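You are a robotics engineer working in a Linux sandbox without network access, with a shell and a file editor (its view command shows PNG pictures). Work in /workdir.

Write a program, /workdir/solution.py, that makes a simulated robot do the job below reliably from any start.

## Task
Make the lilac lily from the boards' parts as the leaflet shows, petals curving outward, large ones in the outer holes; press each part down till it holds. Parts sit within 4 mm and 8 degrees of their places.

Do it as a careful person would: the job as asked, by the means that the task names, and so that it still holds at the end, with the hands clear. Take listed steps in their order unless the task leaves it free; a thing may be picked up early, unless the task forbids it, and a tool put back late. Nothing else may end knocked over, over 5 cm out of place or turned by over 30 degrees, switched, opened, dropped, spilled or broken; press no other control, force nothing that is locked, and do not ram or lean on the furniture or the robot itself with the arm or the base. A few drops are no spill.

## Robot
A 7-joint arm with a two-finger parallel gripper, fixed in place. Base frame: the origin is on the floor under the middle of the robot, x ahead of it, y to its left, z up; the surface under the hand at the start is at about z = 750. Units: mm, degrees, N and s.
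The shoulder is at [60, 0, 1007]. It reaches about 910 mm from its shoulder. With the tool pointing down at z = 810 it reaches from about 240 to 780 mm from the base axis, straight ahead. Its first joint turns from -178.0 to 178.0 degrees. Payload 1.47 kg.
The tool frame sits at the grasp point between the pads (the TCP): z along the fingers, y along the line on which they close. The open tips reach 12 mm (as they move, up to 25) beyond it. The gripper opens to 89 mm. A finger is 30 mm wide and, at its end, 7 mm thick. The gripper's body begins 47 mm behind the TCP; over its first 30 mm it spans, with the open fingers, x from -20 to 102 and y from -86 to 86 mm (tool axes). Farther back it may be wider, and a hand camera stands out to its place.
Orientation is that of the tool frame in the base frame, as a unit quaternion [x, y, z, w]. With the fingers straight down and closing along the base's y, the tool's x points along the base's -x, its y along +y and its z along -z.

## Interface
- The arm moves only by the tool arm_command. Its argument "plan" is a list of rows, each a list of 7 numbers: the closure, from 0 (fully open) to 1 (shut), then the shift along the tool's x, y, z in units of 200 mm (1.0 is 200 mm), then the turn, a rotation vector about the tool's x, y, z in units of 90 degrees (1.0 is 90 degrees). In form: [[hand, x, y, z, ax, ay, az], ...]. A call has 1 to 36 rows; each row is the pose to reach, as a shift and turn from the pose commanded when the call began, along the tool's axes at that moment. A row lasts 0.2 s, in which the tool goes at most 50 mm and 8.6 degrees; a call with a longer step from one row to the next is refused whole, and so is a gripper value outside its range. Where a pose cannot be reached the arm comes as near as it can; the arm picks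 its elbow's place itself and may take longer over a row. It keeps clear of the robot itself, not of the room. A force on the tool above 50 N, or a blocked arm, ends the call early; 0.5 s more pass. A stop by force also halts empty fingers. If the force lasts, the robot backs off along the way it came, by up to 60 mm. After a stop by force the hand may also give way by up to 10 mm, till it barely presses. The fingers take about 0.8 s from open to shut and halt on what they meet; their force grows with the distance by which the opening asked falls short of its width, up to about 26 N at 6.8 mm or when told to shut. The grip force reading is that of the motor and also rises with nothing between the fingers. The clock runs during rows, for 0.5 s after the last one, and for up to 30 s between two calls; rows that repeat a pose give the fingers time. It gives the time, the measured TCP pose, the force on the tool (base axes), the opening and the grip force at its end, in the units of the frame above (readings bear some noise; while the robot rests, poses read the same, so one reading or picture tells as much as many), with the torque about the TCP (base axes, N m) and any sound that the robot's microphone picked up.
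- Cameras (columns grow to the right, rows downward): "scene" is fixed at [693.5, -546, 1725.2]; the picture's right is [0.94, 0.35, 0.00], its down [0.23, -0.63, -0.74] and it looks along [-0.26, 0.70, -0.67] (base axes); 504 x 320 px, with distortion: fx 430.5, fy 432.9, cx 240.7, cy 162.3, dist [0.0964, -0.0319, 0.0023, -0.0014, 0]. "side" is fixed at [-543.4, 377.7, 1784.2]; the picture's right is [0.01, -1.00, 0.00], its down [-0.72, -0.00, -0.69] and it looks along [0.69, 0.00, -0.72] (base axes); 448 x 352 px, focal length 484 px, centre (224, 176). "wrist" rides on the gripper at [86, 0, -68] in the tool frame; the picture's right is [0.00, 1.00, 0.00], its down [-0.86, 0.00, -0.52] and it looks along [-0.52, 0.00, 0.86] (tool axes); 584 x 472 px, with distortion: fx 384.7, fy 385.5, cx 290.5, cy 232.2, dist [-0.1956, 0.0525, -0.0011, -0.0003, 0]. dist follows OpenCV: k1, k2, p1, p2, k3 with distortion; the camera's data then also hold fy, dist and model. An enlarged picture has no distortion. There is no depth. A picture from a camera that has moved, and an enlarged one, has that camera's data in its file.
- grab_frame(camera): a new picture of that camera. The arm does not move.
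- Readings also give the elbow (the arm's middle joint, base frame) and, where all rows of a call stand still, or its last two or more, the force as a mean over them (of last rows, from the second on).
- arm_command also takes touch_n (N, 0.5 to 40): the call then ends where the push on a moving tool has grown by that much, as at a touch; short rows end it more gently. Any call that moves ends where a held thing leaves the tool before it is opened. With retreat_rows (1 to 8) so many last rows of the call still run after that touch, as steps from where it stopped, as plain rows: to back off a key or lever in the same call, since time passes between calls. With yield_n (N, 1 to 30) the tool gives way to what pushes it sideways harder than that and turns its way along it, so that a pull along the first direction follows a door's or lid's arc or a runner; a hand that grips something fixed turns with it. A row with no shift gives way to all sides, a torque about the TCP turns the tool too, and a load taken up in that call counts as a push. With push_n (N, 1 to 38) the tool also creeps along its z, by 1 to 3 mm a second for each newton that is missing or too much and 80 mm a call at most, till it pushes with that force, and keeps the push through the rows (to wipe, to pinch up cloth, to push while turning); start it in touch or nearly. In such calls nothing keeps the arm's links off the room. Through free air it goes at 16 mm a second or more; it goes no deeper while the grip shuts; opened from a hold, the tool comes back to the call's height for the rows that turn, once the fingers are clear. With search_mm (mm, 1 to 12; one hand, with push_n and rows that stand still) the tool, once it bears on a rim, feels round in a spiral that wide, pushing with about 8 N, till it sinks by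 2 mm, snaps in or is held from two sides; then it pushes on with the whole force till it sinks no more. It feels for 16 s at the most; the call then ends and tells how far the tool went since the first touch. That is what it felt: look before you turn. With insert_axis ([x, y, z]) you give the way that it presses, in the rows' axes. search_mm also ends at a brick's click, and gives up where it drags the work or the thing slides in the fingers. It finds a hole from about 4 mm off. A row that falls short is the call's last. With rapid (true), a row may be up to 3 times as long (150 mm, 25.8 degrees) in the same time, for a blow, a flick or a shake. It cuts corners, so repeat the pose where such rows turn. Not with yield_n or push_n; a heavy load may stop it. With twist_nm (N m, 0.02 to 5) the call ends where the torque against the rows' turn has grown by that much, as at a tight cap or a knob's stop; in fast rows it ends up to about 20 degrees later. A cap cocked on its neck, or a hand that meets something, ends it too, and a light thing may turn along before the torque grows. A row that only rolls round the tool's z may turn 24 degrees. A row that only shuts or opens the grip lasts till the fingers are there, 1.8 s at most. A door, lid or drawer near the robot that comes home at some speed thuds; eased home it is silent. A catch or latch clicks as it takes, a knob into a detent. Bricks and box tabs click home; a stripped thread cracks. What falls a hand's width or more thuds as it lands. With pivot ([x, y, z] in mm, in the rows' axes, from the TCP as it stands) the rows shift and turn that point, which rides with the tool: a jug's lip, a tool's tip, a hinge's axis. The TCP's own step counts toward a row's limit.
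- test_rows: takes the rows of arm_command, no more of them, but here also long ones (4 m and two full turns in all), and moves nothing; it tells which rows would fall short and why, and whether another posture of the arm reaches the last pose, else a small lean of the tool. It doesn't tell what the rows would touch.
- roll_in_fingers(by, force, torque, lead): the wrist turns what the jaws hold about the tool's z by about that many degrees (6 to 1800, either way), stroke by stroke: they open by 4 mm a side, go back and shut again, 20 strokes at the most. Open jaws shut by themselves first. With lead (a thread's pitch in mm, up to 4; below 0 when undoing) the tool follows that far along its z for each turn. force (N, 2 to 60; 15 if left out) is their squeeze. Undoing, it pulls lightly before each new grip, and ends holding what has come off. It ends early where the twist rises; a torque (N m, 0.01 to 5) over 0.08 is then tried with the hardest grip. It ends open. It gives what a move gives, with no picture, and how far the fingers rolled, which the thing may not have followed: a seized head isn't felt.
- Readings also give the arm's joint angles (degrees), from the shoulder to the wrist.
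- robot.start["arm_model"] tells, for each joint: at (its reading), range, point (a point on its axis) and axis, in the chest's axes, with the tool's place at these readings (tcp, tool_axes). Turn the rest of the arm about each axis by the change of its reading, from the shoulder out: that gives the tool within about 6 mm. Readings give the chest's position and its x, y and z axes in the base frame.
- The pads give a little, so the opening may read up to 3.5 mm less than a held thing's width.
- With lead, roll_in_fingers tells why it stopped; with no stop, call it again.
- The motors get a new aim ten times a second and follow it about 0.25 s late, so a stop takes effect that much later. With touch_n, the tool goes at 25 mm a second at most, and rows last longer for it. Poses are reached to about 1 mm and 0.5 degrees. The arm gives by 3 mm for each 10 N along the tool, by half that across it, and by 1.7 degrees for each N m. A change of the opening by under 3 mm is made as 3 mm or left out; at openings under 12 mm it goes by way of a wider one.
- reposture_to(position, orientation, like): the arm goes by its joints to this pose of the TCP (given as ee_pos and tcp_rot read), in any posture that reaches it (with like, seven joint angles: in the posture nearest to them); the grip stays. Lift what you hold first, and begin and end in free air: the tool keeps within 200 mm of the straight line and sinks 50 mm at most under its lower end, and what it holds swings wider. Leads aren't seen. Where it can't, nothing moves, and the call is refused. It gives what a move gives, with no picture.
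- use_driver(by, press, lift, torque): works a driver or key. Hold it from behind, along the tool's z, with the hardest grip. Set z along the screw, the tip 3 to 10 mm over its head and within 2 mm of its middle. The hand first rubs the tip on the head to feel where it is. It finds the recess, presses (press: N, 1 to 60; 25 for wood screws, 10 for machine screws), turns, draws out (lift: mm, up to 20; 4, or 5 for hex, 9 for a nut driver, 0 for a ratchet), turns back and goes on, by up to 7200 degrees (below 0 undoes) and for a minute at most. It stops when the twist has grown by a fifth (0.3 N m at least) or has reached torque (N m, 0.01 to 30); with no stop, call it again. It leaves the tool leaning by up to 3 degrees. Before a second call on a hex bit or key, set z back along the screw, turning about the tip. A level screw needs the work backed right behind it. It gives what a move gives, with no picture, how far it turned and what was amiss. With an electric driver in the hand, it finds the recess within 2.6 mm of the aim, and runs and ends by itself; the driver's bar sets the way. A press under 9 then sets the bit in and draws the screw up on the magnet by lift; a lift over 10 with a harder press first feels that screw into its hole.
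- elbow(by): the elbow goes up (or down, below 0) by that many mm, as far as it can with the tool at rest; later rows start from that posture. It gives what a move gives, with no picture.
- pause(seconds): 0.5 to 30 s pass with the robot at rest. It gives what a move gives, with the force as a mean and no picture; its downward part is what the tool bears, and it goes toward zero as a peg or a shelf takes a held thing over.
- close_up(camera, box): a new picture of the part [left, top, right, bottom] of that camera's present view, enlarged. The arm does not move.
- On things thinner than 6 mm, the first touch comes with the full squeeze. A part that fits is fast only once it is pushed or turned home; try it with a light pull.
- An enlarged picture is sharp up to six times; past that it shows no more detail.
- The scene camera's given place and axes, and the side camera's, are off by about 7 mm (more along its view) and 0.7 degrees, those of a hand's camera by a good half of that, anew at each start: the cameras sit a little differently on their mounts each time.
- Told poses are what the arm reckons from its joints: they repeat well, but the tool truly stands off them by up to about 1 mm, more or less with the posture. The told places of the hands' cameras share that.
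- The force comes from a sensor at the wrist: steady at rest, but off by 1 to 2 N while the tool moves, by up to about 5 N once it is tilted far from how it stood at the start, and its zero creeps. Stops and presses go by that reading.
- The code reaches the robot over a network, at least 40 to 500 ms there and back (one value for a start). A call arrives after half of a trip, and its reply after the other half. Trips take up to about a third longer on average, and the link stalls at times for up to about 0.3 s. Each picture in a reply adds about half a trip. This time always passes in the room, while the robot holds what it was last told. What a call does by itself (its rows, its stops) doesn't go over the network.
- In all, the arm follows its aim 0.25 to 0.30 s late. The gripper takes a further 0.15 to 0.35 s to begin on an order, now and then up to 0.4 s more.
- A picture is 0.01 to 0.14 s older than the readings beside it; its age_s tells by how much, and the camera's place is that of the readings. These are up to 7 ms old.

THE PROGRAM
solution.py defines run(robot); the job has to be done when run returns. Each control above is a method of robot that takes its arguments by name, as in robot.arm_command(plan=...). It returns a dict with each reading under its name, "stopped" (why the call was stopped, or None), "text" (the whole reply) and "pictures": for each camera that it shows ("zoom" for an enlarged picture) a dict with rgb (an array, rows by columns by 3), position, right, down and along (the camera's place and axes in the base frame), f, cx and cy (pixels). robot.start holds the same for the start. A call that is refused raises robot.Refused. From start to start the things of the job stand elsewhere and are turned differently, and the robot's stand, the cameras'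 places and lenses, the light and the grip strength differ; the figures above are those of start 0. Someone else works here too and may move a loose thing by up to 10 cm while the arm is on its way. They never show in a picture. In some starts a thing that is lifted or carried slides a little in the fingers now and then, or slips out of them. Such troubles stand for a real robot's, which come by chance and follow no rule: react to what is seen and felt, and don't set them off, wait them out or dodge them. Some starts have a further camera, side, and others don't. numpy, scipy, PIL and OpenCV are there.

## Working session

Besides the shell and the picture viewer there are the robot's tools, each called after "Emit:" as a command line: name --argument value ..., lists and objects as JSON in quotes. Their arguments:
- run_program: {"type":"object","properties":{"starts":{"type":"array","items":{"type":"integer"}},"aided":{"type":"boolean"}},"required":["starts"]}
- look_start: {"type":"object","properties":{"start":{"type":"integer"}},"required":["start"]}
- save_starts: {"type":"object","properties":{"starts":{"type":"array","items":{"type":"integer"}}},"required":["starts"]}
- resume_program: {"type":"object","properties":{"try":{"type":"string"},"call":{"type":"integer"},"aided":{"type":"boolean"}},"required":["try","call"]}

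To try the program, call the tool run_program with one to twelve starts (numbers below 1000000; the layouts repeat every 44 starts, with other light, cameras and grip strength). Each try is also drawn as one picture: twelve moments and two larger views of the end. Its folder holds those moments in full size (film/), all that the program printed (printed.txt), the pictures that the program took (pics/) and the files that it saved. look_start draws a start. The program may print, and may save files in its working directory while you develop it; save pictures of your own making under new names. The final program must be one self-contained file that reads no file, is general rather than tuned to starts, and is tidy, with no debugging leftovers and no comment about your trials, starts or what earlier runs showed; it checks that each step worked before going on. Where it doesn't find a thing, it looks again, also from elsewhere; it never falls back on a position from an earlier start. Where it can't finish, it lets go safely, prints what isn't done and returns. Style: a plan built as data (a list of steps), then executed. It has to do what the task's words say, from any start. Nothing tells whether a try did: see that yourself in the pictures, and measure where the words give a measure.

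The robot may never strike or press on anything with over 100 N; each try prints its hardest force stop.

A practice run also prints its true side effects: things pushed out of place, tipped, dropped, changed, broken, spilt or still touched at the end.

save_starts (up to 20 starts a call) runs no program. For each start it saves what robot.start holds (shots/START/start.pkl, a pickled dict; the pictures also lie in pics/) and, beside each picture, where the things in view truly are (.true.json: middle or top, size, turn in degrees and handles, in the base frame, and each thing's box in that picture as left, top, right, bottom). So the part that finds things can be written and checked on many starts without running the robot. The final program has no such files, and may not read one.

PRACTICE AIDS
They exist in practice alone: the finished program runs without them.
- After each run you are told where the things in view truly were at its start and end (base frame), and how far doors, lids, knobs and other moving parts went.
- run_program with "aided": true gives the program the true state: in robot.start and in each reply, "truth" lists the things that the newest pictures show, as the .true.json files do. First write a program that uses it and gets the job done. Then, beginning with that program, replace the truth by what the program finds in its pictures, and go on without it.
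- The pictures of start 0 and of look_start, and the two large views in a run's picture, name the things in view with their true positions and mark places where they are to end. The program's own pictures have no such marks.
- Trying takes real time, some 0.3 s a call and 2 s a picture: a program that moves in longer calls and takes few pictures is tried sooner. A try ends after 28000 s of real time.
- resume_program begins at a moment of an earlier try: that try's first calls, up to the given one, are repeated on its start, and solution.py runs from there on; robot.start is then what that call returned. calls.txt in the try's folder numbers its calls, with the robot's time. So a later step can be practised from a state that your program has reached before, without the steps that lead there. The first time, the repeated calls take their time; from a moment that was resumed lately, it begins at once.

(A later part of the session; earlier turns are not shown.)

```bash
cd /workdir && cat src/30*
```

```text
# ---------------------------------------------------------------- vision

HOLE_PATCH = np.array([(x, y, 0) for x, y in product(np.linspace(-5.5, 5.5, 15), repeat=2)
                       if np.hypot(x, y) < 5.7])
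UPSIDE_DOWN = about(28 * Z, spin(0, 180))   # so turned, the calyx has nearly the same outline from above


class View:
    """An undistorted picture of a spot. `mount` is the correction of its camera's `told` pose."""

    def __init__(self, picture, told, mount, spot):
        self.rgb = cv2.GaussianBlur(picture["rgb"].astype(np.float32), (0, 0), 0.7)
        self.channels = cv2.split(self.rgb)
        self.size = np.array(self.rgb.shape[1::-1])
        self.focus, self.centre = picture["f"], np.array([picture["cx"], picture["cy"]]) - 0.5
        self.told, self.mount = told, mount
        self.distance = length(spot - self.pose[:3, 3])
        self.scale = self.focus / self.distance
        self.masks, self.fields = {}, {}
        self.hidden, self.hides_held = np.zeros((2, *self.rgb.shape[:2]), np.uint8)

    def mark_hand(self, tool, corners):
        """Notes what the hand hides. Of a finger beyond a held part, only one face can hide that."""
        eye = apply(inverse(tool), self.pose[:3, 3])
        for box in corners.reshape(-1, 8, 3):
            beyond = (box[:, 1] > max(0, eye[1] - 5)).all() or (box[:, 1] < min(0, eye[1] + 5)).all()
            face = slice(4, 8) if eye[0] > 0 else slice(4)
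            self.hidden |= self.paint(apply(tool, box), [slice(8)])
            self.hides_held |= self.paint(apply(tool, box), [face if beyond else slice(8)])

    def mark_balls(self, balls):
        """Notes what is hidden by those balls that are in front of the spot."""
        for pixel, depth, ball in zip(*self.project(balls[:, :3]), balls):
            if ball[3] < depth and length(ball[:3] - self.pose[:3, 3]) < self.distance:
                for image in (self.hidden, self.hides_held):
                    cv2.circle(image, pixel.astype(int).tolist(), int(ball[3] * self.focus / depth), 1, -1)

    @property
    def pose(self):
        return self.told @ self.mount

    def project(self, points):
        """Pixels and depths of points of the base frame."""
        pose = self.pose
        seen = (points - pose[:3, 3]) @ pose[:3, :3]
        depth = np.maximum(seen[..., 2], 10)
        return seen[..., :2] / depth[..., None] * self.focus + self.centre, depth

    def read(self, image, pixels):
        column, row = np.moveaxis(np.round(pixels).astype(int).clip(0, self.size - 1), -1, 0)
        return image[row, column]

    def shows(self, pixels, blind=None):
        inside = ((pixels > 5) & (pixels < self.size - 6)).all(-1)
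        return inside & (self.read(self.hidden if blind is None else blind, pixels) == 0)

    def paint(self, corners, pieces):
        image = np.zeros(self.rgb.shape[:2], np.uint8)
        pixels = np.round(self.project(corners)[0] * 16).astype(np.int32)
        for piece in pieces:
            cv2.fillConvexPoly(image, cv2.convexHull(pixels[piece]), 1, 8, 4)
        return image

    def silhouette(self, thing):
        return self.paint(apply(thing.placing, thing.kind.shape.corners), thing.kind.shape.pieces)

    def mask(self, colour):
        if colour not in self.masks:
            self.masks[colour] = cv2.medianBlur(colour(self).astype(np.uint8), 3)
        return self.masks[colour]

    def field(self, colour):
        """The distance from each pixel to the colour, and its slopes."""
        if colour not in self.fields:
            mask = self.mask(colour)
            outside, inside = (cv2.distanceTransform(m, cv2.DIST_L2, 5).clip(0, 999)
                               for m in (1 - mask, mask))
            distance = cv2.GaussianBlur(outside - inside, (0, 0), 1)
            self.fields[colour] = np.dstack([distance, *np.gradient(distance)[::-1]])
        return self.fields[colour]

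    def blind_to(self, thing, others, held):
        """Where the outline of a thing cannot be told from the fingers or from other things."""
        blind = np.zeros_like(self.hidden)
        depth = self.project(thing.middle)[1]
        for other in others:
            hides = other.kind.freedom is LOOSE and self.project(other.middle)[1] < depth
            if other is not thing and (hides or other.kind.colour in (thing.kind.colour, lilac)):
                blind |= self.silhouette(other)
        blind = cv2.dilate(blind, None, iterations=int(1.5 * self.focus / depth) + 1)
        return blind | (self.hides_held if held else self.hidden)

    def edge_offsets(self, thing, blind, reach):
        """Outline pixels with their depths and normals, and how far outside them the edge is."""
        pixels, depths = self.project(apply(thing.placing, thing.kind.shape.corners))
        scale = self.focus / depths.mean()
        points, normals = [np.zeros((0, 2))], [np.zeros((0, 2))]
        for line in cv2.findContours(self.silhouette(thing), cv2.RETR_LIST, cv2.CHAIN_APPROX_NONE)[0]:
            if len(line) > 20:
                index = np.arange(0, len(line), int(np.clip(2 * scale, 2, 12)))
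                near = line[(index + np.arange(-3, 4)[:, None]) % len(line), 0]
                points.append(near[2:5].mean(0))
                normals.append(unit((near[-1] - near[0])[:, ::-1] * [-1, 1]))
        points, normals = np.vstack(points), np.vstack(normals)
        shown = self.shows(points, blind)
        points, normals = points[shown], normals[shown]
        if not len(points):
            return np.zeros((0, 6))
        span = int(min(reach * scale, 80)) + 6
        steps = np.arange(-span, span + 1)
        grid = (points[:, None] + normals[:, None] * steps[:, None]).astype(np.float32)
        inside = self.read(self.mask(thing.kind.colour), grid) > 0
        leaves = inside[:, 3:-5] & ~inside[:, 4:-4]
        nearest = np.where(leaves, abs(steps[4:-4] - 0.5), np.inf).argmin(1)[:, None]
        window = nearest + np.arange(1, 6)
        contrast = length(np.diff(cv2.remap(self.rgb, grid, None, cv2.INTER_LINEAR), axis=1))
        weight = np.take_along_axis(contrast, window, 1) ** 4 + 1e-9
        offsets = (weight * (steps[window] + 0.5)).sum(1) / weight.sum(1)
        return np.c_[points, depths[cKDTree(pixels).query(points)[1]], normals,
                     np.where(leaves.any(1), offsets, np.nan)]

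    def hole_offsets(self, thing, blind):
        """The same for the dark middles of a thing's holes, along columns and along rows."""
        holes = thing.kind.shape.holes
        pixels, depths = self.project(apply(thing.placing, holes))
        patches = self.project(apply(thing.placing, holes[:, None] + HOLE_PATCH))[0]
        shown = self.shows(patches, blind).all(1)
        if not shown.any() or between(thing.pose[:3, 2], self.pose[:3, 3] - thing.middle) > 62:
            return np.zeros((0, 6))
        light = cv2.remap(self.rgb, patches.astype(np.float32), None, cv2.INTER_LINEAR).sum(2) + 1
        dark = np.maximum(0, 0.65 - light / np.percentile(light, 85, axis=1)[:, None]) + 1e-9
        offsets = (dark[..., None] * patches).sum(1) / dark.sum(1)[:, None] - pixels
        offsets[dark.mean(1) < 0.03] = np.nan
        return np.vstack([np.c_[pixels, depths, 0 * pixels + way, offsets @ way][shown]
                          for way in np.eye(2)])

    def evidence(self, thing, blind, reach):
        """Points of a thing, which are on its outline, and which way, how far and how surely they are off."""
        edges, holes = self.edge_offsets(thing, blind, reach), self.hole_offsets(thing, blind)
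        rows = np.vstack([edges, np.repeat(holes, 12 if thing.kind.freedom is FLAT else 2, 0)])
        rays, depths, normals = (rows[:, :2] - self.centre) / self.focus, rows[:, 2], rows[:, 3:5]
        points = apply(self.pose, np.c_[rays, np.ones(len(rays))] * depths[:, None])
        ways = np.c_[normals, -(normals * rays).sum(1)] @ self.pose[:3, :3].T
        pixel = depths / self.focus
        return points, np.arange(len(rows)) < len(edges), ways, rows[:, 5] * pixel, 0.5 + 0.7 * pixel


def camera_pose(picture):
    axes = Rotation.from_matrix(np.c_[picture["right"], picture["down"], picture["along"]])
    return frame(axes.as_matrix(), picture["position"])


def leverage(pose, points, ways):
    """How far points go along their ways for each shift and turn in the frame of a pose."""
    return np.c_[ways @ pose[:3, :3], np.radians(np.cross(points - pose[:3, 3], ways)) @ pose[:3, :3]]


class Fit:
    """Moves things, as one body, until their outlines and holes match the views.

    For a held thing, `pads` is the frame in which it can shift and turn.
    """

    def __init__(self, things, views, others=(), freedom=None, pads=None):
        self.things, self.pads = things, pads
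        self.sights = [(thing, view, view.blind_to(thing, others, held=pads is not None))
                       for thing in things for view in views]
        self.stiffness = 1 / (np.r_[freedom or things[0].kind.freedom, 0.08] + 1e-5) ** 2
        self.motion = np.zeros(8)
        self.match = self.matched = 0

    @property
    def pivot(self):
        return shift(self.things[0].middle) if self.pads is None else self.pads

    def equations(self, reach, mounts=()):
        """Normal equations in the body's shift, turn, squash and swell, and the mounts' shifts and turns."""
        matrix = np.diag(np.r_[self.stiffness, np.zeros(6 * len(mounts))])
        vector = np.r_[-self.stiffness * self.motion, np.zeros(6 * len(mounts))]
        matched, total, pivot = 0, 10, self.pivot
        for thing, view, blind in self.sights:
            points, on_outline, ways, offsets, noise = view.evidence(thing, blind, reach)
            offsets = np.nan_to_num(offsets, nan=1e6) - on_outline * self.motion[7]
            _, across, _, middle = thing.tool[:3].T
            slopes = np.column_stack([
                leverage(pivot, apply(inverse(thing.squash), points), ways @ thing.squash[:3, :3]),
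                (ways @ across) * ((points - middle) @ across), on_outline,
                *(-leverage(view.pose, points, ways) * (mount is view.mount) for mount in mounts)])
            weights = 1 / (noise * (1 + (offsets / (0.4 * noise + 0.4 * reach)) ** 2)) ** 2
            matrix += slopes.T * weights @ slopes
            vector += slopes.T * weights @ offsets
            matched, total = matched + (abs(offsets) < noise).sum(), total + len(offsets)
        self.match, self.matched = matched / total, matched
        return matrix, vector

    def step(self, motion):
        self.motion += motion
        change = self.pivot @ twist(motion) @ inverse(self.pivot)
        for thing in self.things:
            thing.pose = change @ thing.pose
            thing.scale = min(1, thing.scale * np.exp(motion[6]))

    def solve(self, reach=6):
        """Returns the share of the visible outline that matches."""
        for span in [*np.geomspace(reach, 1, int(4 + reach / 2)), 1]:
            matrix, vector = self.equations(span)
            self.step(np.linalg.solve(matrix[:8, :8], vector[:8]))
        return self.match


def turn_to_holes(calyx, views, others, pads):
    """Turns a calyx round, or over, if that explains its holes clearly better; tells whether it did."""
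    turns = spin(2, np.r_[0:60:2, -60:0:2])
    turns, votes = np.vstack([turns, UPSIDE_DOWN @ turns]), np.repeat([0.0, -3.0], len(turns))
    for view in views:
        copy = Thing(CALYX, calyx.pose)
        fit = Fit([copy], [view], others, SHIFTED, pads)
        fit.solve(4)
        for k, turn in enumerate(turns):
            offsets = view.hole_offsets(Thing(CALYX, copy.pose @ turn), fit.sights[0][2])[:, 5]
            votes[k] += np.nansum(np.exp(-(length(offsets.reshape(2, -1).T) / view.scale / 1.5) ** 2))
    better = votes.max() > votes[0] + 1.5
    if better:
        calyx.pose = calyx.pose @ turns[votes.argmax()]
    return better


def best_fit(thing, poses, views, others, reach=6, freedom=None, pads=None):
    """Fits a thing from one pose after another till it matches well; keeps the best, returns its match."""
    best, others = (-1, thing), [other for other in others if other is not thing]
    for pose in poses:
        trial = Thing(thing.kind, pose, thing.tool, thing.scale)
        match = Fit([trial], views, others, freedom, pads).solve(reach)
        if thing.kind is CALYX and match > 0.3 and turn_to_holes(trial, views, others, pads):
            match = Fit([trial], views, others, freedom, pads).solve(2)
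        if match > best[0] + 0.03:
            best = (match, trial)
        if match > thing.kind.likely + 0.25:
            break
    thing.pose, thing.scale = best[1].pose, best[1].scale
    return best[0]


def calibrate(cameras, scenes, reach):
    """Fits the cameras' mounts together with scenes (things, views), and corrects them in place."""
    fits = [Fit([thing], views, things) for things, views in scenes for thing in things]
    mounts = [camera.mount for camera in cameras]
    stiffness = 1 / np.concatenate([camera.doubt for camera in cameras]) ** 2
    for span in np.geomspace(reach, 1, 8):
        total, pull = np.diag(stiffness), -stiffness * np.concatenate([*map(untwist, mounts)])
        parts = []
        for fit in fits:
            matrix, vector = fit.equations(span, mounts)
            parts.append(np.linalg.solve(matrix[:8, :8], np.c_[matrix[:8, 8:], vector[:8]]))
            total += matrix[8:, 8:] - matrix[8:, :8] @ parts[-1][:, :-1]
            pull += vector[8:] - matrix[8:, :8] @ parts[-1][:, -1]
        motions = np.linalg.solve(total, pull)
        for mount, motion in zip(mounts, motions.reshape(-1, 6)):
            mount[:] = mount @ twist(motion)
        for fit, part in zip(fits, parts):
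            fit.step(part[:, -1] - part[:, :-1] @ motions)


def aim_roughly(mount, boards, views):
    """Turns a mount until the boards, and not their surroundings, cover the wood in its views."""
    views = [view for view in views if view.mount is mount]
    grid = np.array(list(product(range(-136, 137, 8), range(-92, 93, 8), [8])))
    points = np.array([apply(board.pose, grid) for board in boards])

    def cover(turn):
        mount[:] = turn
        return (coloured_share(views, wood, points)[0] @ board_pattern(*grid.T[:2])).sum()

    mount[:] = max((spin(0, a) @ spin(1, b) for a, b in product(np.arange(-2.6, 2.7, 0.2), repeat=2)),
                   key=cover)


def coloured_share(views, colour, points):
    """For each point, the share of the views showing it that see the colour there, and their number."""
    hits = count = 0
    for view in views:
        pixels = view.project(points)[0]
        shown = view.shows(pixels)
        hits, count = hits + shown * view.read(view.mask(colour), pixels), count + shown
    return hits / np.maximum(count, 1), count


def find_patch(views, colour, height, pattern, yaws, allowed):
    """The pose on the table at which a pattern (above 0: the colour, below 0: not it) fits best."""
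    grid = np.stack(np.meshgrid(np.arange(-100.0, 1100, 4), np.arange(-900.0, 900, 4),
                                [TABLE + height], indexing="ij"), -1)[:, :, 0]
    share, count = coloured_share(views, colour, grid)
    permitted = allowed(grid)
    local = grid[:101, :101] - grid[50, 50]
    best = (0, None)
    for yaw in yaws:
        weights = pattern(*np.moveaxis(apply(spin(2, -yaw), local)[..., :2], -1, 0))
        score = permitted
        for image, zone in ((share, weights > 0), ((count > 0) - share, weights < 0)):
            score = score * cv2.filter2D(image, -1, zone / zone.sum(), borderType=cv2.BORDER_CONSTANT)
        if score.max() > best[0]:
            spot = grid[np.unravel_index(score.argmax(), score.shape)] - height * Z
            best = (score.max(), shift(spot) @ spin(2, yaw))
    return best


def guesses(kind, views, turns, spots, keep):
    """Draws many poses into the kind's colour at once; returns the best distinct ones as things."""
    points = kind.shape.sample(36) - kind.shape.middle
    for softness in np.geomspace(12, 1.5, 20):
        arms = points @ turns.transpose(0, 2, 1)
        matrix, vector, cost = 0.5 * np.eye(6), 0, 0
        for view in views:
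            pixels, depths = view.project(arms + spots[:, None])
            field, shown = view.read(view.field(kind.colour), pixels), view.shows(pixels)
            misses = np.maximum(field[..., 0] * depths / view.focus, 0) * shown
            inward = -(field[..., 1:] * (pixels - view.centre)).sum(-1) / view.focus
            ways = np.dstack([field[..., 1:], inward]) @ view.pose[:3, :3].T
            slopes = np.dstack([ways, np.cross(arms, ways) / 30])
            weighted = slopes.transpose(0, 2, 1) * ((misses > 0) / (1 + (misses / softness) ** 2))[:, None]
            matrix, vector = matrix + weighted @ slopes, vector - weighted @ misses[..., None]
            cost = cost + (np.minimum(misses, 4) + 0.7 * ~shown).mean(1)
        motion = 1.3 * np.linalg.solve(matrix, vector)[..., 0]
        order = cost.argsort()[:max(60, int(0.92 * len(cost)))]
        spots = (spots + motion[:, :3])[order]
        turns = (Rotation.from_rotvec(motion[:, 3:] / 30).as_matrix() @ turns)[order]
    found = []
    for turn, spot in zip(turns, spots):
        thing = Thing(kind, frame(turn, spot) @ shift(-kind.shape.middle))
        if len(found) < keep and not any(alike(thing, other) for other in found):
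            found.append(thing)
    return found


def alike(a, b):
    same_axis = between(a.pose[:3, 2], b.pose[:3, 2]) < 30
    return same_axis and cKDTree(a.skin).query(b.skin[::9])[0].max() < 10


def recognise(kinds, views, spot, others):
    """The thing of one of these kinds that best explains what is at a spot, and its match."""
    best = (0, None)
    turns = Rotation.random(260, random_state=1).as_matrix()
    for kind in kinds:
        anchors = np.resize(kind.shape.sample(13) - kind.shape.middle, (260, 3, 1))
        for thing in guesses(kind, views, turns, spot - 0.5 * (turns @ anchors)[..., 0], 5):
            poses = [thing.pose] + [thing.pose @ UPSIDE_DOWN] * (kind is CALYX)
            match = best_fit(thing, poses, views, others)
            if match > best[0] and supported(thing, others):
                best = (match, thing)
    return best


def supported(thing, others):
    """Whether a thing rests on something; an end of it may hang over the table's edge."""
    heights = thing.skin[:, 2] - TABLE
    gap = cKDTree(np.vstack([other.skin for other in others])).query(thing.skin)[0].min()
    return np.percentile(heights, 20) > -3 and min(heights.min(), gap) < 6


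def discover(wanted, views, centre, radius, known):
    """Finds things of the wanted kinds, all of one colour, near a spot and apart from known ones."""
    wanted, found, colour, likely = list(wanted), [], wanted[0].colour, wanted[0].likely
    across = np.arange(-radius, radius, 4.0)
    cells = np.stack(np.meshgrid(centre[0] + across, centre[1] + across,
                                 np.arange(TABLE + 3, centre[2] + 110, 4)), -1).reshape(-1, 3)
    cells = cells[length((cells - centre)[:, :2]) < np.where(cells[:, 2] < TABLE + 130, radius, 90)]
    share, count = coloured_share(views, colour, cells)
    cells = cells[(share > 0.74) & (count >= max(2, 0.6 * len(views)))]

    def apart(points, thing, distance):
        return cKDTree(thing.skin).query(points, distance_upper_bound=distance + 1)[0] > distance

    for thing in known:
        if thing.kind.colour is colour:
            cells = cells[apart(cells, thing, 10)]
    untried, options = cells, []
    for rounds_left in range(8 + 5 * len(wanted), -len(wanted), -1):
        searching = rounds_left > 0 and len(untried) > 6
        options.sort(key=lambda option: option[0])
        if options and options[-1][0] > likely + (0.27 if searching else 0.05):
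            thing = options.pop()[1]
            found.append(thing)
            wanted.remove(thing.kind)
            untried = untried[apart(untried, thing, 10)]
            options = [(Fit([other], views, known + found).solve(3), other) for _, other in options
                       if other.kind in wanted and apart(other.skin, thing, 4).mean() > 0.7]
        elif wanted and searching:
            seeds = untried[::len(untried) // 500 + 1]
            seed = seeds[cKDTree(untried).query_ball_point(seeds, 22, return_length=True).argmax()]
            match, thing = recognise(dict.fromkeys(wanted), views, seed, known + found)
            untried = untried[length(untried - seed) > 22]
            if match > likely - 0.05 and all(apart(thing.skin, other, 3).mean() > 0.7
                                             for other in known + found if other.kind.colour is colour):
                options.append((match, thing))
                untried = untried[apart(untried, thing, 5)]
    return found
```

```bash
cd /workdir && python tools/lg.py 036_start45 0 30 | cut -c1-220 | tail -30; python tools/lg.py 036_start45 668 747 | cut -c1-200 | grep -v '\. ' ; cat tools/ov.py; ls dev
```

```text
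27 fit recognise 0.56 large err[-0.3 0.5 0.5] tilt 70/71 yaw -138/-141
27 fit recognise 0.29 small err[113.9 155.3 5.2] tilt 88/78 yaw -142/-112
27 fit recognise 0.34 small err[112.7 156.5 5.1] tilt 81/78 yaw -152/-112
27 fit recognise 0.25 small err[114.5 154.2 5] tilt 98/78 yaw 55/-112
27 fit recognise 0.23 small err[118.9 149.1 14.8] tilt 119/78 yaw 96/-112
27 fit recognise 0.33 small err[114.6 152.4 3.5] tilt 81/78 yaw -158/-112
27 fit recognise 0.14 large err[-116.2 -152.9 -6.7] tilt 84/71 yaw 63/-141
27 fit recognise 0.18 large err[-118.8 -151 -9.9] tilt 85/71 yaw -132/-141
27 fit recognise 0.37 small err[0.3 0.1 -1] tilt 102/78 yaw 83/-112
27 fit recognise 0.16 small err[12.7 -7.4 -2.9] tilt 103/78 yaw -132/-112
27 fit recognise 0.39 large err[0.5 0.7 2.1] tilt 78/71 yaw -129/-141
27 fit recognise 0.64 large err[0 -0.2 -0.3] tilt 70/71 yaw -140/-141
27 fit recognise 0.21 large err[4.9 -6.9 3] tilt 73/71 yaw -22/-141
27 fit recognise 0.28 large err[-2.8 2.3 -13.6] tilt 58/71 yaw 105/71
27 fit recognise 0.47 large err[-0.5 1.4 1.4] tilt 71/71 yaw -137/-141
27 fit recognise 0.35 small err[112.7 156.1 5.2] tilt 81/78 yaw -151/-112
27 fit recognise 0.21 small err[122.3 143.2 1.6] tilt 73/78 yaw -38/-112
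27 fit recognise 0.28 small err[113.6 158.4 7.2] tilt 67/78 yaw -131/-112
27 fit recognise 0.13 small err[86 176.5 1.5] tilt 84/78 yaw 12/-112
27 fit recognise 0.28 small err[113 161.9 8.1] tilt 65/78 yaw -119/-112
27 fit recognise 0.13 large err[-77.2 -212.6 -8.1] tilt 70/75 yaw 159/-160
27 fit recognise 0.25 large err[-189.3 -115.7 -2.3] tilt 111/71 yaw -94/71
27 fit recognise 0.70 small err[-0.3 0.7 0.6] tilt 73/72 yaw 47/48
27 fit recognise 0.40 small err[-0.9 -0.1 3.1] tilt 100/72 yaw -122/48
27 fit recognise 0.19 small err[-10.5 5 1.3] tilt 81/72 yaw 109/48
27 fit recognise 0.69 small err[-0.2 0.6 0.5] tilt 73/72 yaw 48/48
27 fit recognise 0.15 small err[9 8.9 0.8] tilt 97/72 yaw 94/48
27 < align_cameras [array([-1.4, 2.5, -7.2, 0.3, 0.2, 0]), array([0.6, 4.5, -75.1, -0.3, -1.5, -2.1]), array([0.3, 1.1, 0.2, 0.2, -0.2, -0.3])] cpu 2.2
27 < take_stock [array([-1.4, 2.5, -7.2, 0.3, 0.2, 0]), array([0.6, 4.5, -75.1, -0.3, -1.5, -2.1]), array([0.3, 1.1, 0.2, 0.2, -0.2, -0.3])]
27 < choose_pick stem@[662 177 757] cost 10/0 up [2.8 2.5 99] hold [0 0 134] z [0 0 -100] w 6 open 20 tilt 2
668 r6 {push_n: 16.4} [587.1 292.6 1007.2] F [-2.6 -3.6 16] w 12.90 27.80 snap
669 r1 [586.9 292.7 1007.4] F [-1.7 -2.4 10.4] w 12.90 27.80
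670 r1 [587.1 293.1 1007.5] F [-1.4 -2.5 5.7] w 12.90 28.00
671 r1 [586.7 293.1 1007.5] F [-0.7 -1.8 3.7] w 12.90 27.80
677 fit misfit 0.63 [0 -0.6 -0.3 0 -0.4 0.5] small err[0.4 0.3 -0.1] tilt 0/0 yaw 180/178
677 < misfit 0.10 small err[0.3 1 0.2] tilt 0/0 yaw 179/178
677 < add_fast True [0 0 0 0 0 -0] up [0 0 100]
677 < carry_out ======== small None cpu 37.0
677 > look_again (array([275.4, 400.7, 770]), 330)
685 < find_again board err[-0.4 0.8 0.2] tilt 0/0 yaw -45/-45
685 fit recognise 0.42 small err[2.2 -2.1 -0.1] tilt 91/78 yaw -139/-112
685 fit recognise 0.43 small err[1.9 -1.9 -0] tilt 91/78 yaw -139/-112
685 fit recognise 0.42 small err[1.8 -1.8 0.2] tilt 90/78 yaw -136/-112
685 > look_again (array([587.7, 317.5, 770]), 330)
697 < find_again holder err[-0.3 0.5 -0] tilt 0/0 yaw -0/-131
697 fit recognise 0.10 small err[199.1 43.8 -198] tilt 103/0 yaw -88/178
697 fit recognise 0.07 small err[200.7 43.8 -184.2] tilt 117/0 yaw 52/178
697 fit recognise 0.09 small err[189.2 53.3 -198.2] tilt 36/0 yaw 100/178
697 fit recognise 0.07 small err[203.9 52.4 -211.5] tilt 41/0 yaw 94/178
697 fit recognise 0.07 small err[188.1 50.4 -197.6] tilt 106/0 yaw -122/178
697 fit recognise 0.03 small err[213.7 83.4 -219.3] tilt 83/0 yaw -99/178
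697 fit recognise 0.05 small err[203.7 73.1 -210.9] tilt 95/0 yaw -108/178
697 fit recognise 0.05 small err[219.2 69.1 -216.9] tilt 41/0 yaw 65/178
697 fit recognise 0.11 small err[187.5 86 -226.9] tilt 48/0 yaw 101/178
697 fit recognise 0.03 small err[195 70.9 -212.8] tilt 124/0 yaw 46/178
697 fit recognise 0.10 small err[200.4 -19.5 -114.6] tilt 106/0 yaw 55/178
697 fit recognise 0.11 small err[192.4 -14.1 -112.4] tilt 75/0 yaw 161/178
697 fit recognise 0.15 small err[193.1 -13.8 -118.6] tilt 57/0 yaw -113/178
697 fit recognise 0.14 small err[190.8 -11 -127.2] tilt 96/0 yaw 36/178
697 fit recognise 0.13 small err[198.8 -10.2 -120.2] tilt 97/0 yaw 79/178
697 fit recognise 0.07 small err[197.8 42.8 -182.2] tilt 119/0 yaw 52/178
697 fit recognise 0.06 small err[192.8 45 -195.6] tilt 97/0 yaw -81/178
697 fit recognise 0.09 small err[190.9 50.8 -199.5] tilt 35/0 yaw 97/178
697 fit recognise 0.11 small err[187.8 40.6 -197.6] tilt 103/0 yaw -103/178
697 fit recognise 0.10 small err[214.3 52.4 -204] tilt 53/0 yaw 109/178
697 fit recognise 0.19 small err[201 10.8 -100.2] tilt 136/0 yaw -171/178
697 fit recognise 0.13 small err[204 -3.1 -131.2] tilt 83/0 yaw -123/178
697 fit recognise 0.13 small err[192.4 -14.1 -118.6] tilt 64/0 yaw -110/178
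697 fit recognise 0.05 small err[203.8 15.3 -121.3] tilt 82/0 yaw 57/178
697 fit recognise 0.14 small err[198.9 -8.8 -122.4] tilt 92/0 yaw 85/178
697 fit recognise 0.06 small err[193.3 45.4 -196] tilt 98/0 yaw -78/178
697 fit recognise 0.03 small err[200.2 56 -198.1] tilt 110/0 yaw -95/178
697 fit recognise 0.10 small err[203.4 49.6 -198.9] tilt 49/0 yaw 107/178
697 fit recognise 0.01 small err[205 63.5 -209.3] tilt 43/0 yaw 74/178
697 fit recognise 0.03 small err[209.9 66.4 -207.1] tilt 33/0 yaw 78/178
697 fit recognise 0.09 small err[189.4 83.6 -228] tilt 44/0 yaw 96/178
697 fit recognise 0.06 small err[193.9 82.8 -230] tilt 42/0 yaw 83/178
697 fit recognise 0.07 small err[206.9 73.9 -214.2] tilt 97/0 yaw -116/178
697 fit recognise 0.08 small err[194 66.2 -215] tilt 81/0 yaw -120/178
697 fit recognise 0.06 small err[184.8 82.3 -226.6] tilt 98/0 yaw -91/178
697 fit recognise 0.14 small err[91.5 20 -43.4] tilt 123/0 yaw 103/178
697 fit recognise 0.21 small err[93.8 4.7 -48.7] tilt 67/0 yaw -111/178
697 fit recognise 0.15 small err[103.5 -7.4 -64.2] tilt 44/0 yaw -50/178
697 fit recognise 0.19 small err[81.9 12.5 -38.8] tilt 127/0 yaw 19/178
697 fit recognise 0.19 small err[81.9 7.6 -42.6] tilt 106/0 yaw 14/178
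697 fit recognise 0.18 small err[91.2 98.3 -148.6] tilt 144/0 yaw 66/60
697 fit recognise 0.22 small err[90.4 84.6 -156.8] tilt 60/0 yaw -131/60
697 fit recognise 0.17 small err[84.8 105.1 -167.6] tilt 24/0 yaw -130/60
697 fit recognise 0.19 small err[71.5 109.6 -166.1] tilt 19/0 yaw 72/60
697 fit recognise 0.16 small err[66 110.2 -149.8] tilt 146/0 yaw -108/60
697 fit recognise 0.03 small err[212.6 11.3 -105.2] tilt 121/0 yaw -134/178
697 fit recognise 0.09 small err[199.7 0.6 -116.7] tilt 94/0 yaw 125/178
697 fit recognise 0.11 small err[185 8.9 -110.6] tilt 60/0 yaw 12/178
697 fit recognise 0.17 small err[190.4 -2.7 -99.8] tilt 122/0 yaw -171/178
697 fit recognise 0.14 small err[189.7 -12.1 -126.6] tilt 97/0 yaw 36/178
697 fit recognise 0.03 small err[191 46.8 -199.1] tilt 106/0 yaw -98/178
697 fit recognise 0.07 small err[197.5 54.6 -203.6] tilt 102/0 yaw -122/178
697 fit recognise 0.06 small err[202.6 59.3 -206.8] tilt 54/0 yaw 76/178
697 fit recognise 0.05 small err[217.8 46.7 -194.3] tilt 76/0 yaw -123/178
697 fit recognise 0.09 small err[190.7 47.6 -202.2] tilt 33/0 yaw 84/178
697 fit recognise 0.23 small err[90.3 84.4 -156.9] tilt 60/0 yaw -131/60
697 fit recognise 0.19 small err[85.3 106.2 -168.9] tilt 26/0 yaw -122/60
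697 fit recognise 0.16 small err[73.7 111.7 -166.4] tilt 21/0 yaw 57/60
697 fit recognise 0.24 small err[54.5 95.1 -182.9] tilt 76/0 yaw -136/60
697 fit recognise 0.14 small err[84.7 108.8 -174.7] tilt 88/0 yaw -22/60
697 fit recognise 0.06 small err[190.2 44.8 -194.7] tilt 91/0 yaw -81/178
697 fit recognise 0.10 small err[195.4 37.7 -183.9] tilt 136/0 yaw 89/178
697 fit recognise 0.09 small err[188.8 52.6 -199.3] tilt 34/0 yaw 97/178
697 fit recognise 0.07 small err[197.8 44.5 -181.9] tilt 117/0 yaw 52/178
697 fit recognise 0.06 small err[188.6 40.2 -199.1] tilt 98/0 yaw -80/178
697 > look_again (array([253 , 589.7, 770]), 330)
709 fit recognise 0.20 small err[151 255.9 -14.3] tilt 58/87 yaw -33/-125
709 fit recognise 0.22 small err[156.2 257.5 -17.6] tilt 56/87 yaw -75/-125
709 fit recognise 0.17 small err[147.5 263 -12.5] tilt 80/87 yaw -22/-125
709 fit recognise 0.27 small err[147.5 254.9 -12.8] tilt 66/87 yaw 7/-125
709 fit recognise 0.16 small err[149.4 252.1 -3] tilt 137/87 yaw -155/-125
709 > look_again (array([96.8, 434.8, 770]), 330)
720 > look_again (array([464.3, 376.8, 770]), 330)
729 < find_again holder err[-0.3 0.5 -0] tilt 0/0 yaw -0/-131 cpu 5.3
729 fit recognise 0.21 small err[59.3 93.1 -184.3] tilt 85/0 yaw -117/60
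729 fit recognise 0.28 small err[65.3 121.5 -151.5] tilt 142/0 yaw -176/60
729 fit recognise 0.19 small err[85.7 105.5 -167.4] tilt 92/0 yaw 149/60
729 fit recognise 0.27 small err[66 120.8 -152.5] tilt 141/0 yaw -177/60
729 fit recognise 0.16 small err[85.7 105.9 -170.6] tilt 104/0 yaw -115/60
729 fit recognise 0.44 small err[-1.1 0 -0.2] tilt 88/78 yaw -126/-112
729 fit recognise 0.22 small err[59.8 93.2 -183.6] tilt 85/0 yaw -117/60
729 fit recognise 0.19 small err[91.8 107.6 -163.7] tilt 109/0 yaw -143/60
729 fit recognise 0.19 small err[93.6 100 -167.6] tilt 98/0 yaw -98/60
729 fit recognise 0.20 small err[94 98.8 -171.4] tilt 93/0 yaw -92/60
729 fit recognise 0.19 small err[85.7 105.6 -166.7] tilt 92/0 yaw -172/60
729 fit recognise 0.16 small err[78.6 96.1 -138.4] tilt 143/0 yaw 141/60
729 fit recognise 0.14 small err[92.2 91.3 -144.2] tilt 51/0 yaw -107/60
729 fit recognise 0.20 small err[72.6 93.4 -136.7] tilt 143/0 yaw -15/60
729 fit recognise 0.19 small err[93.8 83.6 -111] tilt 87/0 yaw -104/60
729 fit recognise 0.17 small err[84.4 88.6 -137.2] tilt 96/0 yaw -160/60
729 fit recognise 0.27 small err[65.3 121.6 -151.6] tilt 142/0 yaw -177/60
729 fit recognise 0.17 small err[93.2 100.2 -167.1] tilt 99/0 yaw -99/60
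729 fit recognise 0.21 small err[85.3 105.6 -167.6] tilt 93/0 yaw 161/60
729 fit recognise 0.16 small err[73.7 84.3 -151] tilt 122/0 yaw -37/60
729 fit recognise 0.26 small err[90.7 103.7 -175.4] tilt 14/0 yaw 23/60
729 fit recognise 0.12 small err[23.9 157.5 -118.2] tilt 124/0 yaw -11/60
729 fit recognise 0.07 small err[18.7 165.5 -123.1] tilt 33/0 yaw 109/60
729 fit recognise 0.10 small err[17.8 160.4 -116.2] tilt 121/0 yaw -65/60
729 fit recognise 0.15 small err[24.9 162.3 -125.6] tilt 21/0 yaw 159/60
729 fit recognise 0.07 small err[34.4 159.4 -120.4] tilt 130/0 yaw 24/60
729 fit recognise 0.28 small err[65.2 121.6 -151.2] tilt 142/0 yaw -176/60
729 fit recognise 0.21 small err[59.4 93 -185.3] tilt 83/0 yaw -118/60
729 fit recognise 0.20 small err[93.7 100.1 -167.7] tilt 98/0 yaw -98/60
729 fit recognise 0.17 small err[91.8 107.5 -164.7] tilt 108/0 yaw -140/60
729 fit recognise 0.19 small err[86 105.5 -167.9] tilt 92/0 yaw 137/60
729 fit recognise 0.16 small err[92.2 107 -166.3] tilt 106/0 yaw -139/60
729 fit recognise 0.22 small err[49.4 100.9 -143.1] tilt 49/0 yaw 76/60
729 fit recognise 0.16 small err[67.6 102.9 -149.3] tilt 41/0 yaw -35/60
729 fit recognise 0.18 small err[53.4 96.5 -144.2] tilt 29/0 yaw 133/60
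729 fit recognise 0.18 small err[85 92 -144] tilt 118/0 yaw 127/60
729 fit recognise 0.18 small err[38.8 96.6 -102.6] tilt 107/0 yaw -96/60
729 fit recognise 0.11 small err[22.3 105 -96.7] tilt 93/0 yaw -100/60
729 fit recognise 0.07 small err[28.5 114.5 -106.7] tilt 82/0 yaw -126/60
729 fit recognise 0.20 small err[31.5 109.6 -103.4] tilt 65/0 yaw 50/60
729 fit recognise 0.10 small err[19.9 107.2 -97.2] tilt 92/0 yaw -103/60
729 fit recognise 0.11 small err[23.1 158.8 -118.8] tilt 122/0 yaw -15/60
729 fit recognise 0.12 small err[23.8 164 -126.6] tilt 23/0 yaw 114/60
729 fit recognise 0.06 small err[24.1 153.9 -119.1] tilt 114/0 yaw -17/60
729 fit recognise 0.09 small err[18.7 160.9 -117.5] tilt 121/0 yaw -64/60
729 fit recognise 0.07 small err[34.9 159.7 -119.8] tilt 131/0 yaw 32/60
729 fit recognise 0.20 small err[59.8 93.2 -183.3] tilt 85/0 yaw -116/60
729 fit recognise 0.19 small err[93.5 100.1 -167.2] tilt 99/0 yaw -99/60
729 fit recognise 0.24 small err[90.8 103.8 -174.8] tilt 14/0 yaw 22/60
729 fit recognise 0.15 small err[74.9 107 -169.2] tilt 100/0 yaw 67/60
729 fit recognise 0.23 small err[94.7 97.4 -173] tilt 91/0 yaw -91/60
729 fit recognise 0.10 small err[20 163.5 -125.3] tilt 30/0 yaw 115/60
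729 fit recognise 0.16 small err[25.4 161.9 -124.9] tilt 21/0 yaw 161/60
729 fit recognise 0.12 small err[-1.2 129.8 -97.4] tilt 73/0 yaw -125/60
729 fit recognise 0.12 small err[-4 157.4 -102.4] tilt 101/0 yaw -95/60
729 fit recognise 0.08 small err[7.7 162.2 -107.6] tilt 51/0 yaw 93/60
729 fit recognise 0.21 small err[59.6 93.2 -183.5] tilt 85/0 yaw -117/60
729 fit recognise 0.17 small err[90.4 106 -167.4] tilt 104/0 yaw -177/60
729 fit recognise 0.19 small err[93.4 98.3 -171.8] tilt 92/0 yaw -91/60
729 fit recognise 0.17 small err[85.5 105.4 -167.3] tilt 92/0 yaw 162/60
729 fit recognise 0.23 small err[91.6 94.8 -153.4] tilt 151/0 yaw 65/60
729 > look_again (array([308.1, 221.8, 770]), 330)
737 fit recognise 0.43 small err[0.1 0.5 0.8] tilt 86/78 yaw -112/-112
737 > look_again (array([683.8, 92 , 770]), 330)
746 < find_again stem board err[0.3 0.5 -0.1] tilt 0/0 yaw -53/-53
746 fit recognise 0.20 small err[212.2 15.7 -133.1] tilt 43/0 yaw 136/178
746 fit recognise 0.20 small err[218.1 12.9 -100.6] tilt 110/0 yaw -26/178
746 fit recognise 0.19 small err[209.5 18.7 -105.2] tilt 106/0 yaw -39/178
746 fit recognise 0.15 small err[208.5 14.7 -133.3] tilt 44/0 yaw 101/178
746 fit recognise 0.18 small err[211.4 24.5 -131.9] tilt 50/0 yaw 145/178
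746 fit recognise 0.10 small err[222.3 -23.9 -102.2] tilt 112/0 yaw -160/178
746 fit recognise 0.10 small err[227.8 -23.1 -105.8] tilt 98/0 yaw -126/178
746 fit recognise 0.07 small err[209.9 -39.9 -109.4] tilt 77/0 yaw 45/178
746 fit recognise 0.09 small err[219.1 -7.9 -108.2] tilt 94/0 yaw 12/178
746 fit recognise 0.10 small err[219.7 -5 -109] tilt 93/0 yaw 5/178
746 fit recognise 0.20 small err[208.6 15.1 -137.3] tilt 32/0 yaw 151/178
746 fit recognise 0.20 small err[218.1 12.9 -100.5] tilt 110/0 yaw -26/178
746 fit recognise 0.18 small err[209.3 18.6 -105.2] tilt 106/0 yaw -39/178
746 fit recognise 0.20 small err[207.9 14 -133.8] tilt 42/0 yaw 99/178
746 fit recognise 0.19 small err[210.9 24.9 -132.1] tilt 50/0 yaw 145/178
746 fit recognise 0.18 small err[203.3 15.9 -133.2] tilt 40/0 yaw 156/178
746 fit recognise 0.19 small err[218.2 12.8 -100.4] tilt 110/0 yaw -26/178
746 fit recognise 0.19 small err[209.7 18.6 -105.3] tilt 106/0 yaw -39/178
746 fit recognise 0.20 small err[211.5 13.8 -135.5] tilt 34/0 yaw 134/178
746 fit recognise 0.18 small err[211 24.3 -131.9] tilt 50/0 yaw 145/178
746 PRINT no small could be found
747 PRINT Not done: small, stamen bunch
# ov.py cols scale run:calls ...  -> pictures with the model outlines as believed just after each
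exec(open('/workdir/dev/off.py').read())
K={k.name:k for k in (HOLDER,PETAL_BOARD,STEM_BOARD,*GRIP_MAKERS)}
def states(run):
    f=open(path(run)+'/states.pkl','rb');o=[]
    while True:
        try:o.append(pickle.load(f))
        except Exception:return o
def things(st):
    o=[]
    for n,p,pi,sc in st[2]:t=Thing(K[n],p);t.tool,t.scale=pi,sc;o.append(t)
    return o
class Replay:
    def __init__(s,R,i):s.start=R[0][2];s.r=R[i][2]
    def close_up(s,**k):return s.r
def state_at(R,S,i):
    while i+1<len(R) and R[i+1][0]=='close_up':i+=1
    return ([s for s in S if s[0]==i][-1:] or [s for s in S if s[0]<i][-1:] or S[:1])[0]
def view_at(R,S,i,mounts=None):
    arm=Arm(Replay(R,i));arm.read(next(R[j][2] for j in range(i,-1,-1) if 'gripper_width' in R[j][2]),np.eye(4))
    c=Camera(arm,R[i][1]['camera']);c.mount=(mounts or state_at(R,S,i)[1])[c.name];p=R[i][2]['pictures']['zoom'];P=camera_pose(p)
    d=P[:3,:3]@unit(np.r_[(np.array(p['rgb'].shape[1::-1])/2-[p['cx'],p['cy']])/p['f'],1]);L=next(s for s in S if s[4] is not None)[4][1]
    spot=P[:3,3]+d*min(1900 if c.fixed else 450,(790-P[2,3])/min(d[2],-.01))
    v=c.view(spot[None],np.c_[L,np.full(len(L),12)]);v.arm=arm;return v
if __name__=='__main__':
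  ims=[]
  for a in sys.argv[3:]:
    run,c=a.split(':');R=replies(run);S=states(run)
    for i in [i for p in c.split(',') for i in range(int(p.split('-')[0]),int(p.split('-')[-1])+1)]:
        if i<len(R) and R[i][0]=='close_up':
            v=view_at(R,S,i);im=overlay(v,things(state_at(R,S,i)))
            cv2.drawContours(im,cv2.findContours(v.hidden,cv2.RETR_LIST,cv2.CHAIN_APPROX_NONE)[0],-1,(0,160,255),1)
            ims.append((f'{run} {i}',im))
  sheet(ims,cols=int(sys.argv[1]),sc=float(sys.argv[2]))
at.py
basin.py
boardfit.py
cal14.py
camchk.py
clutter.py
collect.py
drift.py
dry.py
drydrop.py
green.py
holds.py
jumps.py
misfit.py
off.py
passes.py
percept.py
plantest.py
recal.py
rel.py
replay.py
rolls.py
routes.py
scene0.pkl
scene10.pkl
scene13.pkl
scene17.pkl
scene19.pkl
scene23.pkl
scene24.pkl
scene28.pkl
scene4.pkl
scene6.pkl
scene7.pkl
spy.py
swings.pkl
trace.py
why.py
```

```bash
cd /workdir && head -30 runs/036_start45/calls.txt | cut -c1-150; cat dev/off.py; cat dev/replay.py; cat dev/camchk.py; cat dev/basin.py
```

```text
1 3.8 s reposture_to
2 4.2 s close_up
3 6.3 s reposture_to
4 6.8 s close_up
5 9.1 s reposture_to
6 9.5 s close_up
7 14.2 s reposture_to
8 14.6 s close_up
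9 18.2 s reposture_to
10 18.6 s close_up
11 20.9 s reposture_to
12 21.4 s close_up
13 22.0 s close_up
14 22.6 s close_up
15 23.4 s close_up
16 24.0 s close_up
17 26.2 s reposture_to
18 26.7 s close_up
19 28.6 s reposture_to
20 31.6 s reposture_to
21 32.0 s close_up
22 35.0 s reposture_to
23 35.5 s close_up
24 36.1 s close_up
25 36.7 s close_up
26 37.4 s close_up
27 38.1 s close_up
28 71.4 s reposture_to
29 72.0 s close_up
30 72.6 s close_up
import sys,glob,time;sys.path.insert(0,'/workdir/tools')
from rp import *
for f in sorted(glob.glob('/workdir/src/*.py')):exec(compile(open(f).read(),f,'exec'))
np.set_printoptions(precision=1,suppress=True,linewidth=200)
NAME={'holder':'stem holder','petal board':'petal board','stem board':'stem board','stem':'taped lily','leaf pair':'leaf pair','calyx':'calyx','large petal':'large lily','small petal':'small lily','stamen bunch':'lily stamen'}
def truths(R):
    T={}
    for n,kw,r in R:
        for t in r.get('truth') or []:T[t['name'],tuple(t['centre'])]=t
    return list(T.values())
def centre(th):
    c=th.kind.shape.corners;m=(c.min(0)+c.max(0))/2
    if th.kind.freedom is FLAT:m[2]=c[:,2].max()/2
    return apply(th.pose,m)
def err(th,T):
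    c=centre(th);t=[t for t in T if NAME[th.kind.name] in t['name']]
    if not t:return np.full(4,np.nan)
    t=min(t,key=lambda t:length(c-t['centre']));return np.r_[c-t['centre'],between(th.pose[:3,2],Z)-t['tilt']]
def overlay(v,things):
    im=v.rgb.clip(0,255).astype(np.uint8).copy()
    for t in things:
        cv2.drawContours(im,cv2.findContours(v.silhouette(t),cv2.RETR_LIST,cv2.CHAIN_APPROX_NONE)[0],-1,(255,0,0),1)
        for p in v.project(apply(t.placing,t.kind.shape.holes))[0]:cv2.circle(im,tuple(np.round(p).astype(int).clip(-999,999)),1,(255,255,0),-1)
    return im

def fence(b):
    l,r=b.things[0].pose,b.things[1].pose;b.row=shift((l+r)[:3,3]/2)@spin(2,heading((r-l)[:3,3]));b.keep_out=apply(b.row,KEEP_OUT)
# replay.py RUN : runs the dev build against recorded replies, in runs/rep_<start>
import sys,os,runpy;sys.path.insert(0,'/workdir/tools')
from rp import *
R=replies(sys.argv[1])
class Done(BaseException):pass
class Robot:
    class Refused(Exception):pass
    start=R[0][2];n=0
    def __getattr__(s,name):
        def call(**kw):
            s.n+=1
            if s.n>=len(R) or R[s.n][0]!=name:raise Done()
            return R[s.n][2]
        return call
d='/workdir/runs/rep_'+sys.argv[1].split('start')[-1];os.makedirs(d,exist_ok=True);os.chdir(d)
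try:runpy.run_path('/workdir/solution.py')['run'](Robot())
except Done:pass
exec(open('/workdir/dev/holds.py').read())
for d in sorted(glob.glob('/workdir/runs/'+sys.argv[2]))[int(sys.argv[1][1])::2]:
    run=d.split('/')[-1];R,S=RS(run);L=open(d+'/log.txt').read().split('\n');M={}
    for i in sorted({int(l.split()[0]) for l in L if 'fit confirm' in l})[::3]:
        b=bench_at(run,i)
        for j in (i-1,i):
            if R[j][0]!='close_up':continue
            v=view_at(R,S,j);v.distance=length(b.flower[0].middle-v.pose[:3,3]);v.scale=v.focus/v.distance
            for nm,T in (('flower',b.flower),('board',b.things[:2])):
                f=Fit(T,[v],b.things,SETTLED);f.equations(1)
                if f.matched/max(f.match,1e-9)>80 :M.setdefault((R[j][1]['camera'],nm),[]).append(f.match)
    print(run[2:],{k[0]+'/'+k[1]:'%.2f'%np.median(v) for k,v in sorted(M.items())},[untwist(c.mount) for c in b.fixed])
exec(open('/workdir/dev/off.py').read())
for k,kind in enumerate((LARGE,SMALL,LEAVES)):
    P=kind.shape.corners;c=kind.shape.middle;print(kind.name,c,P.min(0),P.max(0))
    th,ph=np.meshgrid(np.arange(0,360,10),np.arange(0,91,10))
    U=np.stack([np.sin(np.radians(ph+1)),np.cos(np.radians(ph+1))*np.sin(np.radians(th)),np.cos(np.radians(ph+1))*np.cos(np.radians(th))],-1).reshape(-1,3)
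    for i in range(1200):
        g=(c-P)[((c-P)@U.T).argmax(0)];g=g-(g*U).sum(1)[:,None]*U;U=unit(U-.005*unit(g))
    cl=[]
    for u in U:
        if not any(between(u,v)<20 for v in cl):cl.append(u)
    print([np.round(100*v) for v in cl])
    L=np.array([np.argmin([between(u,v) for v in cl]) for u in U]).reshape(th.shape)
    for p,r in zip(range(0,91,10),L):print('%2d'%p,''.join(map(str,r)))
    if k<2:
        s,n=blade_spine((LARGE_BLADE,SMALL_BLADE)[k]);print(' '.join('%d:(%.0f,%.0f,%.0f)'%(i,p[1],p[2],np.degrees(np.arctan2(m[2],-m[1]))) for i,(p,m) in enumerate(zip(s,n))))
```

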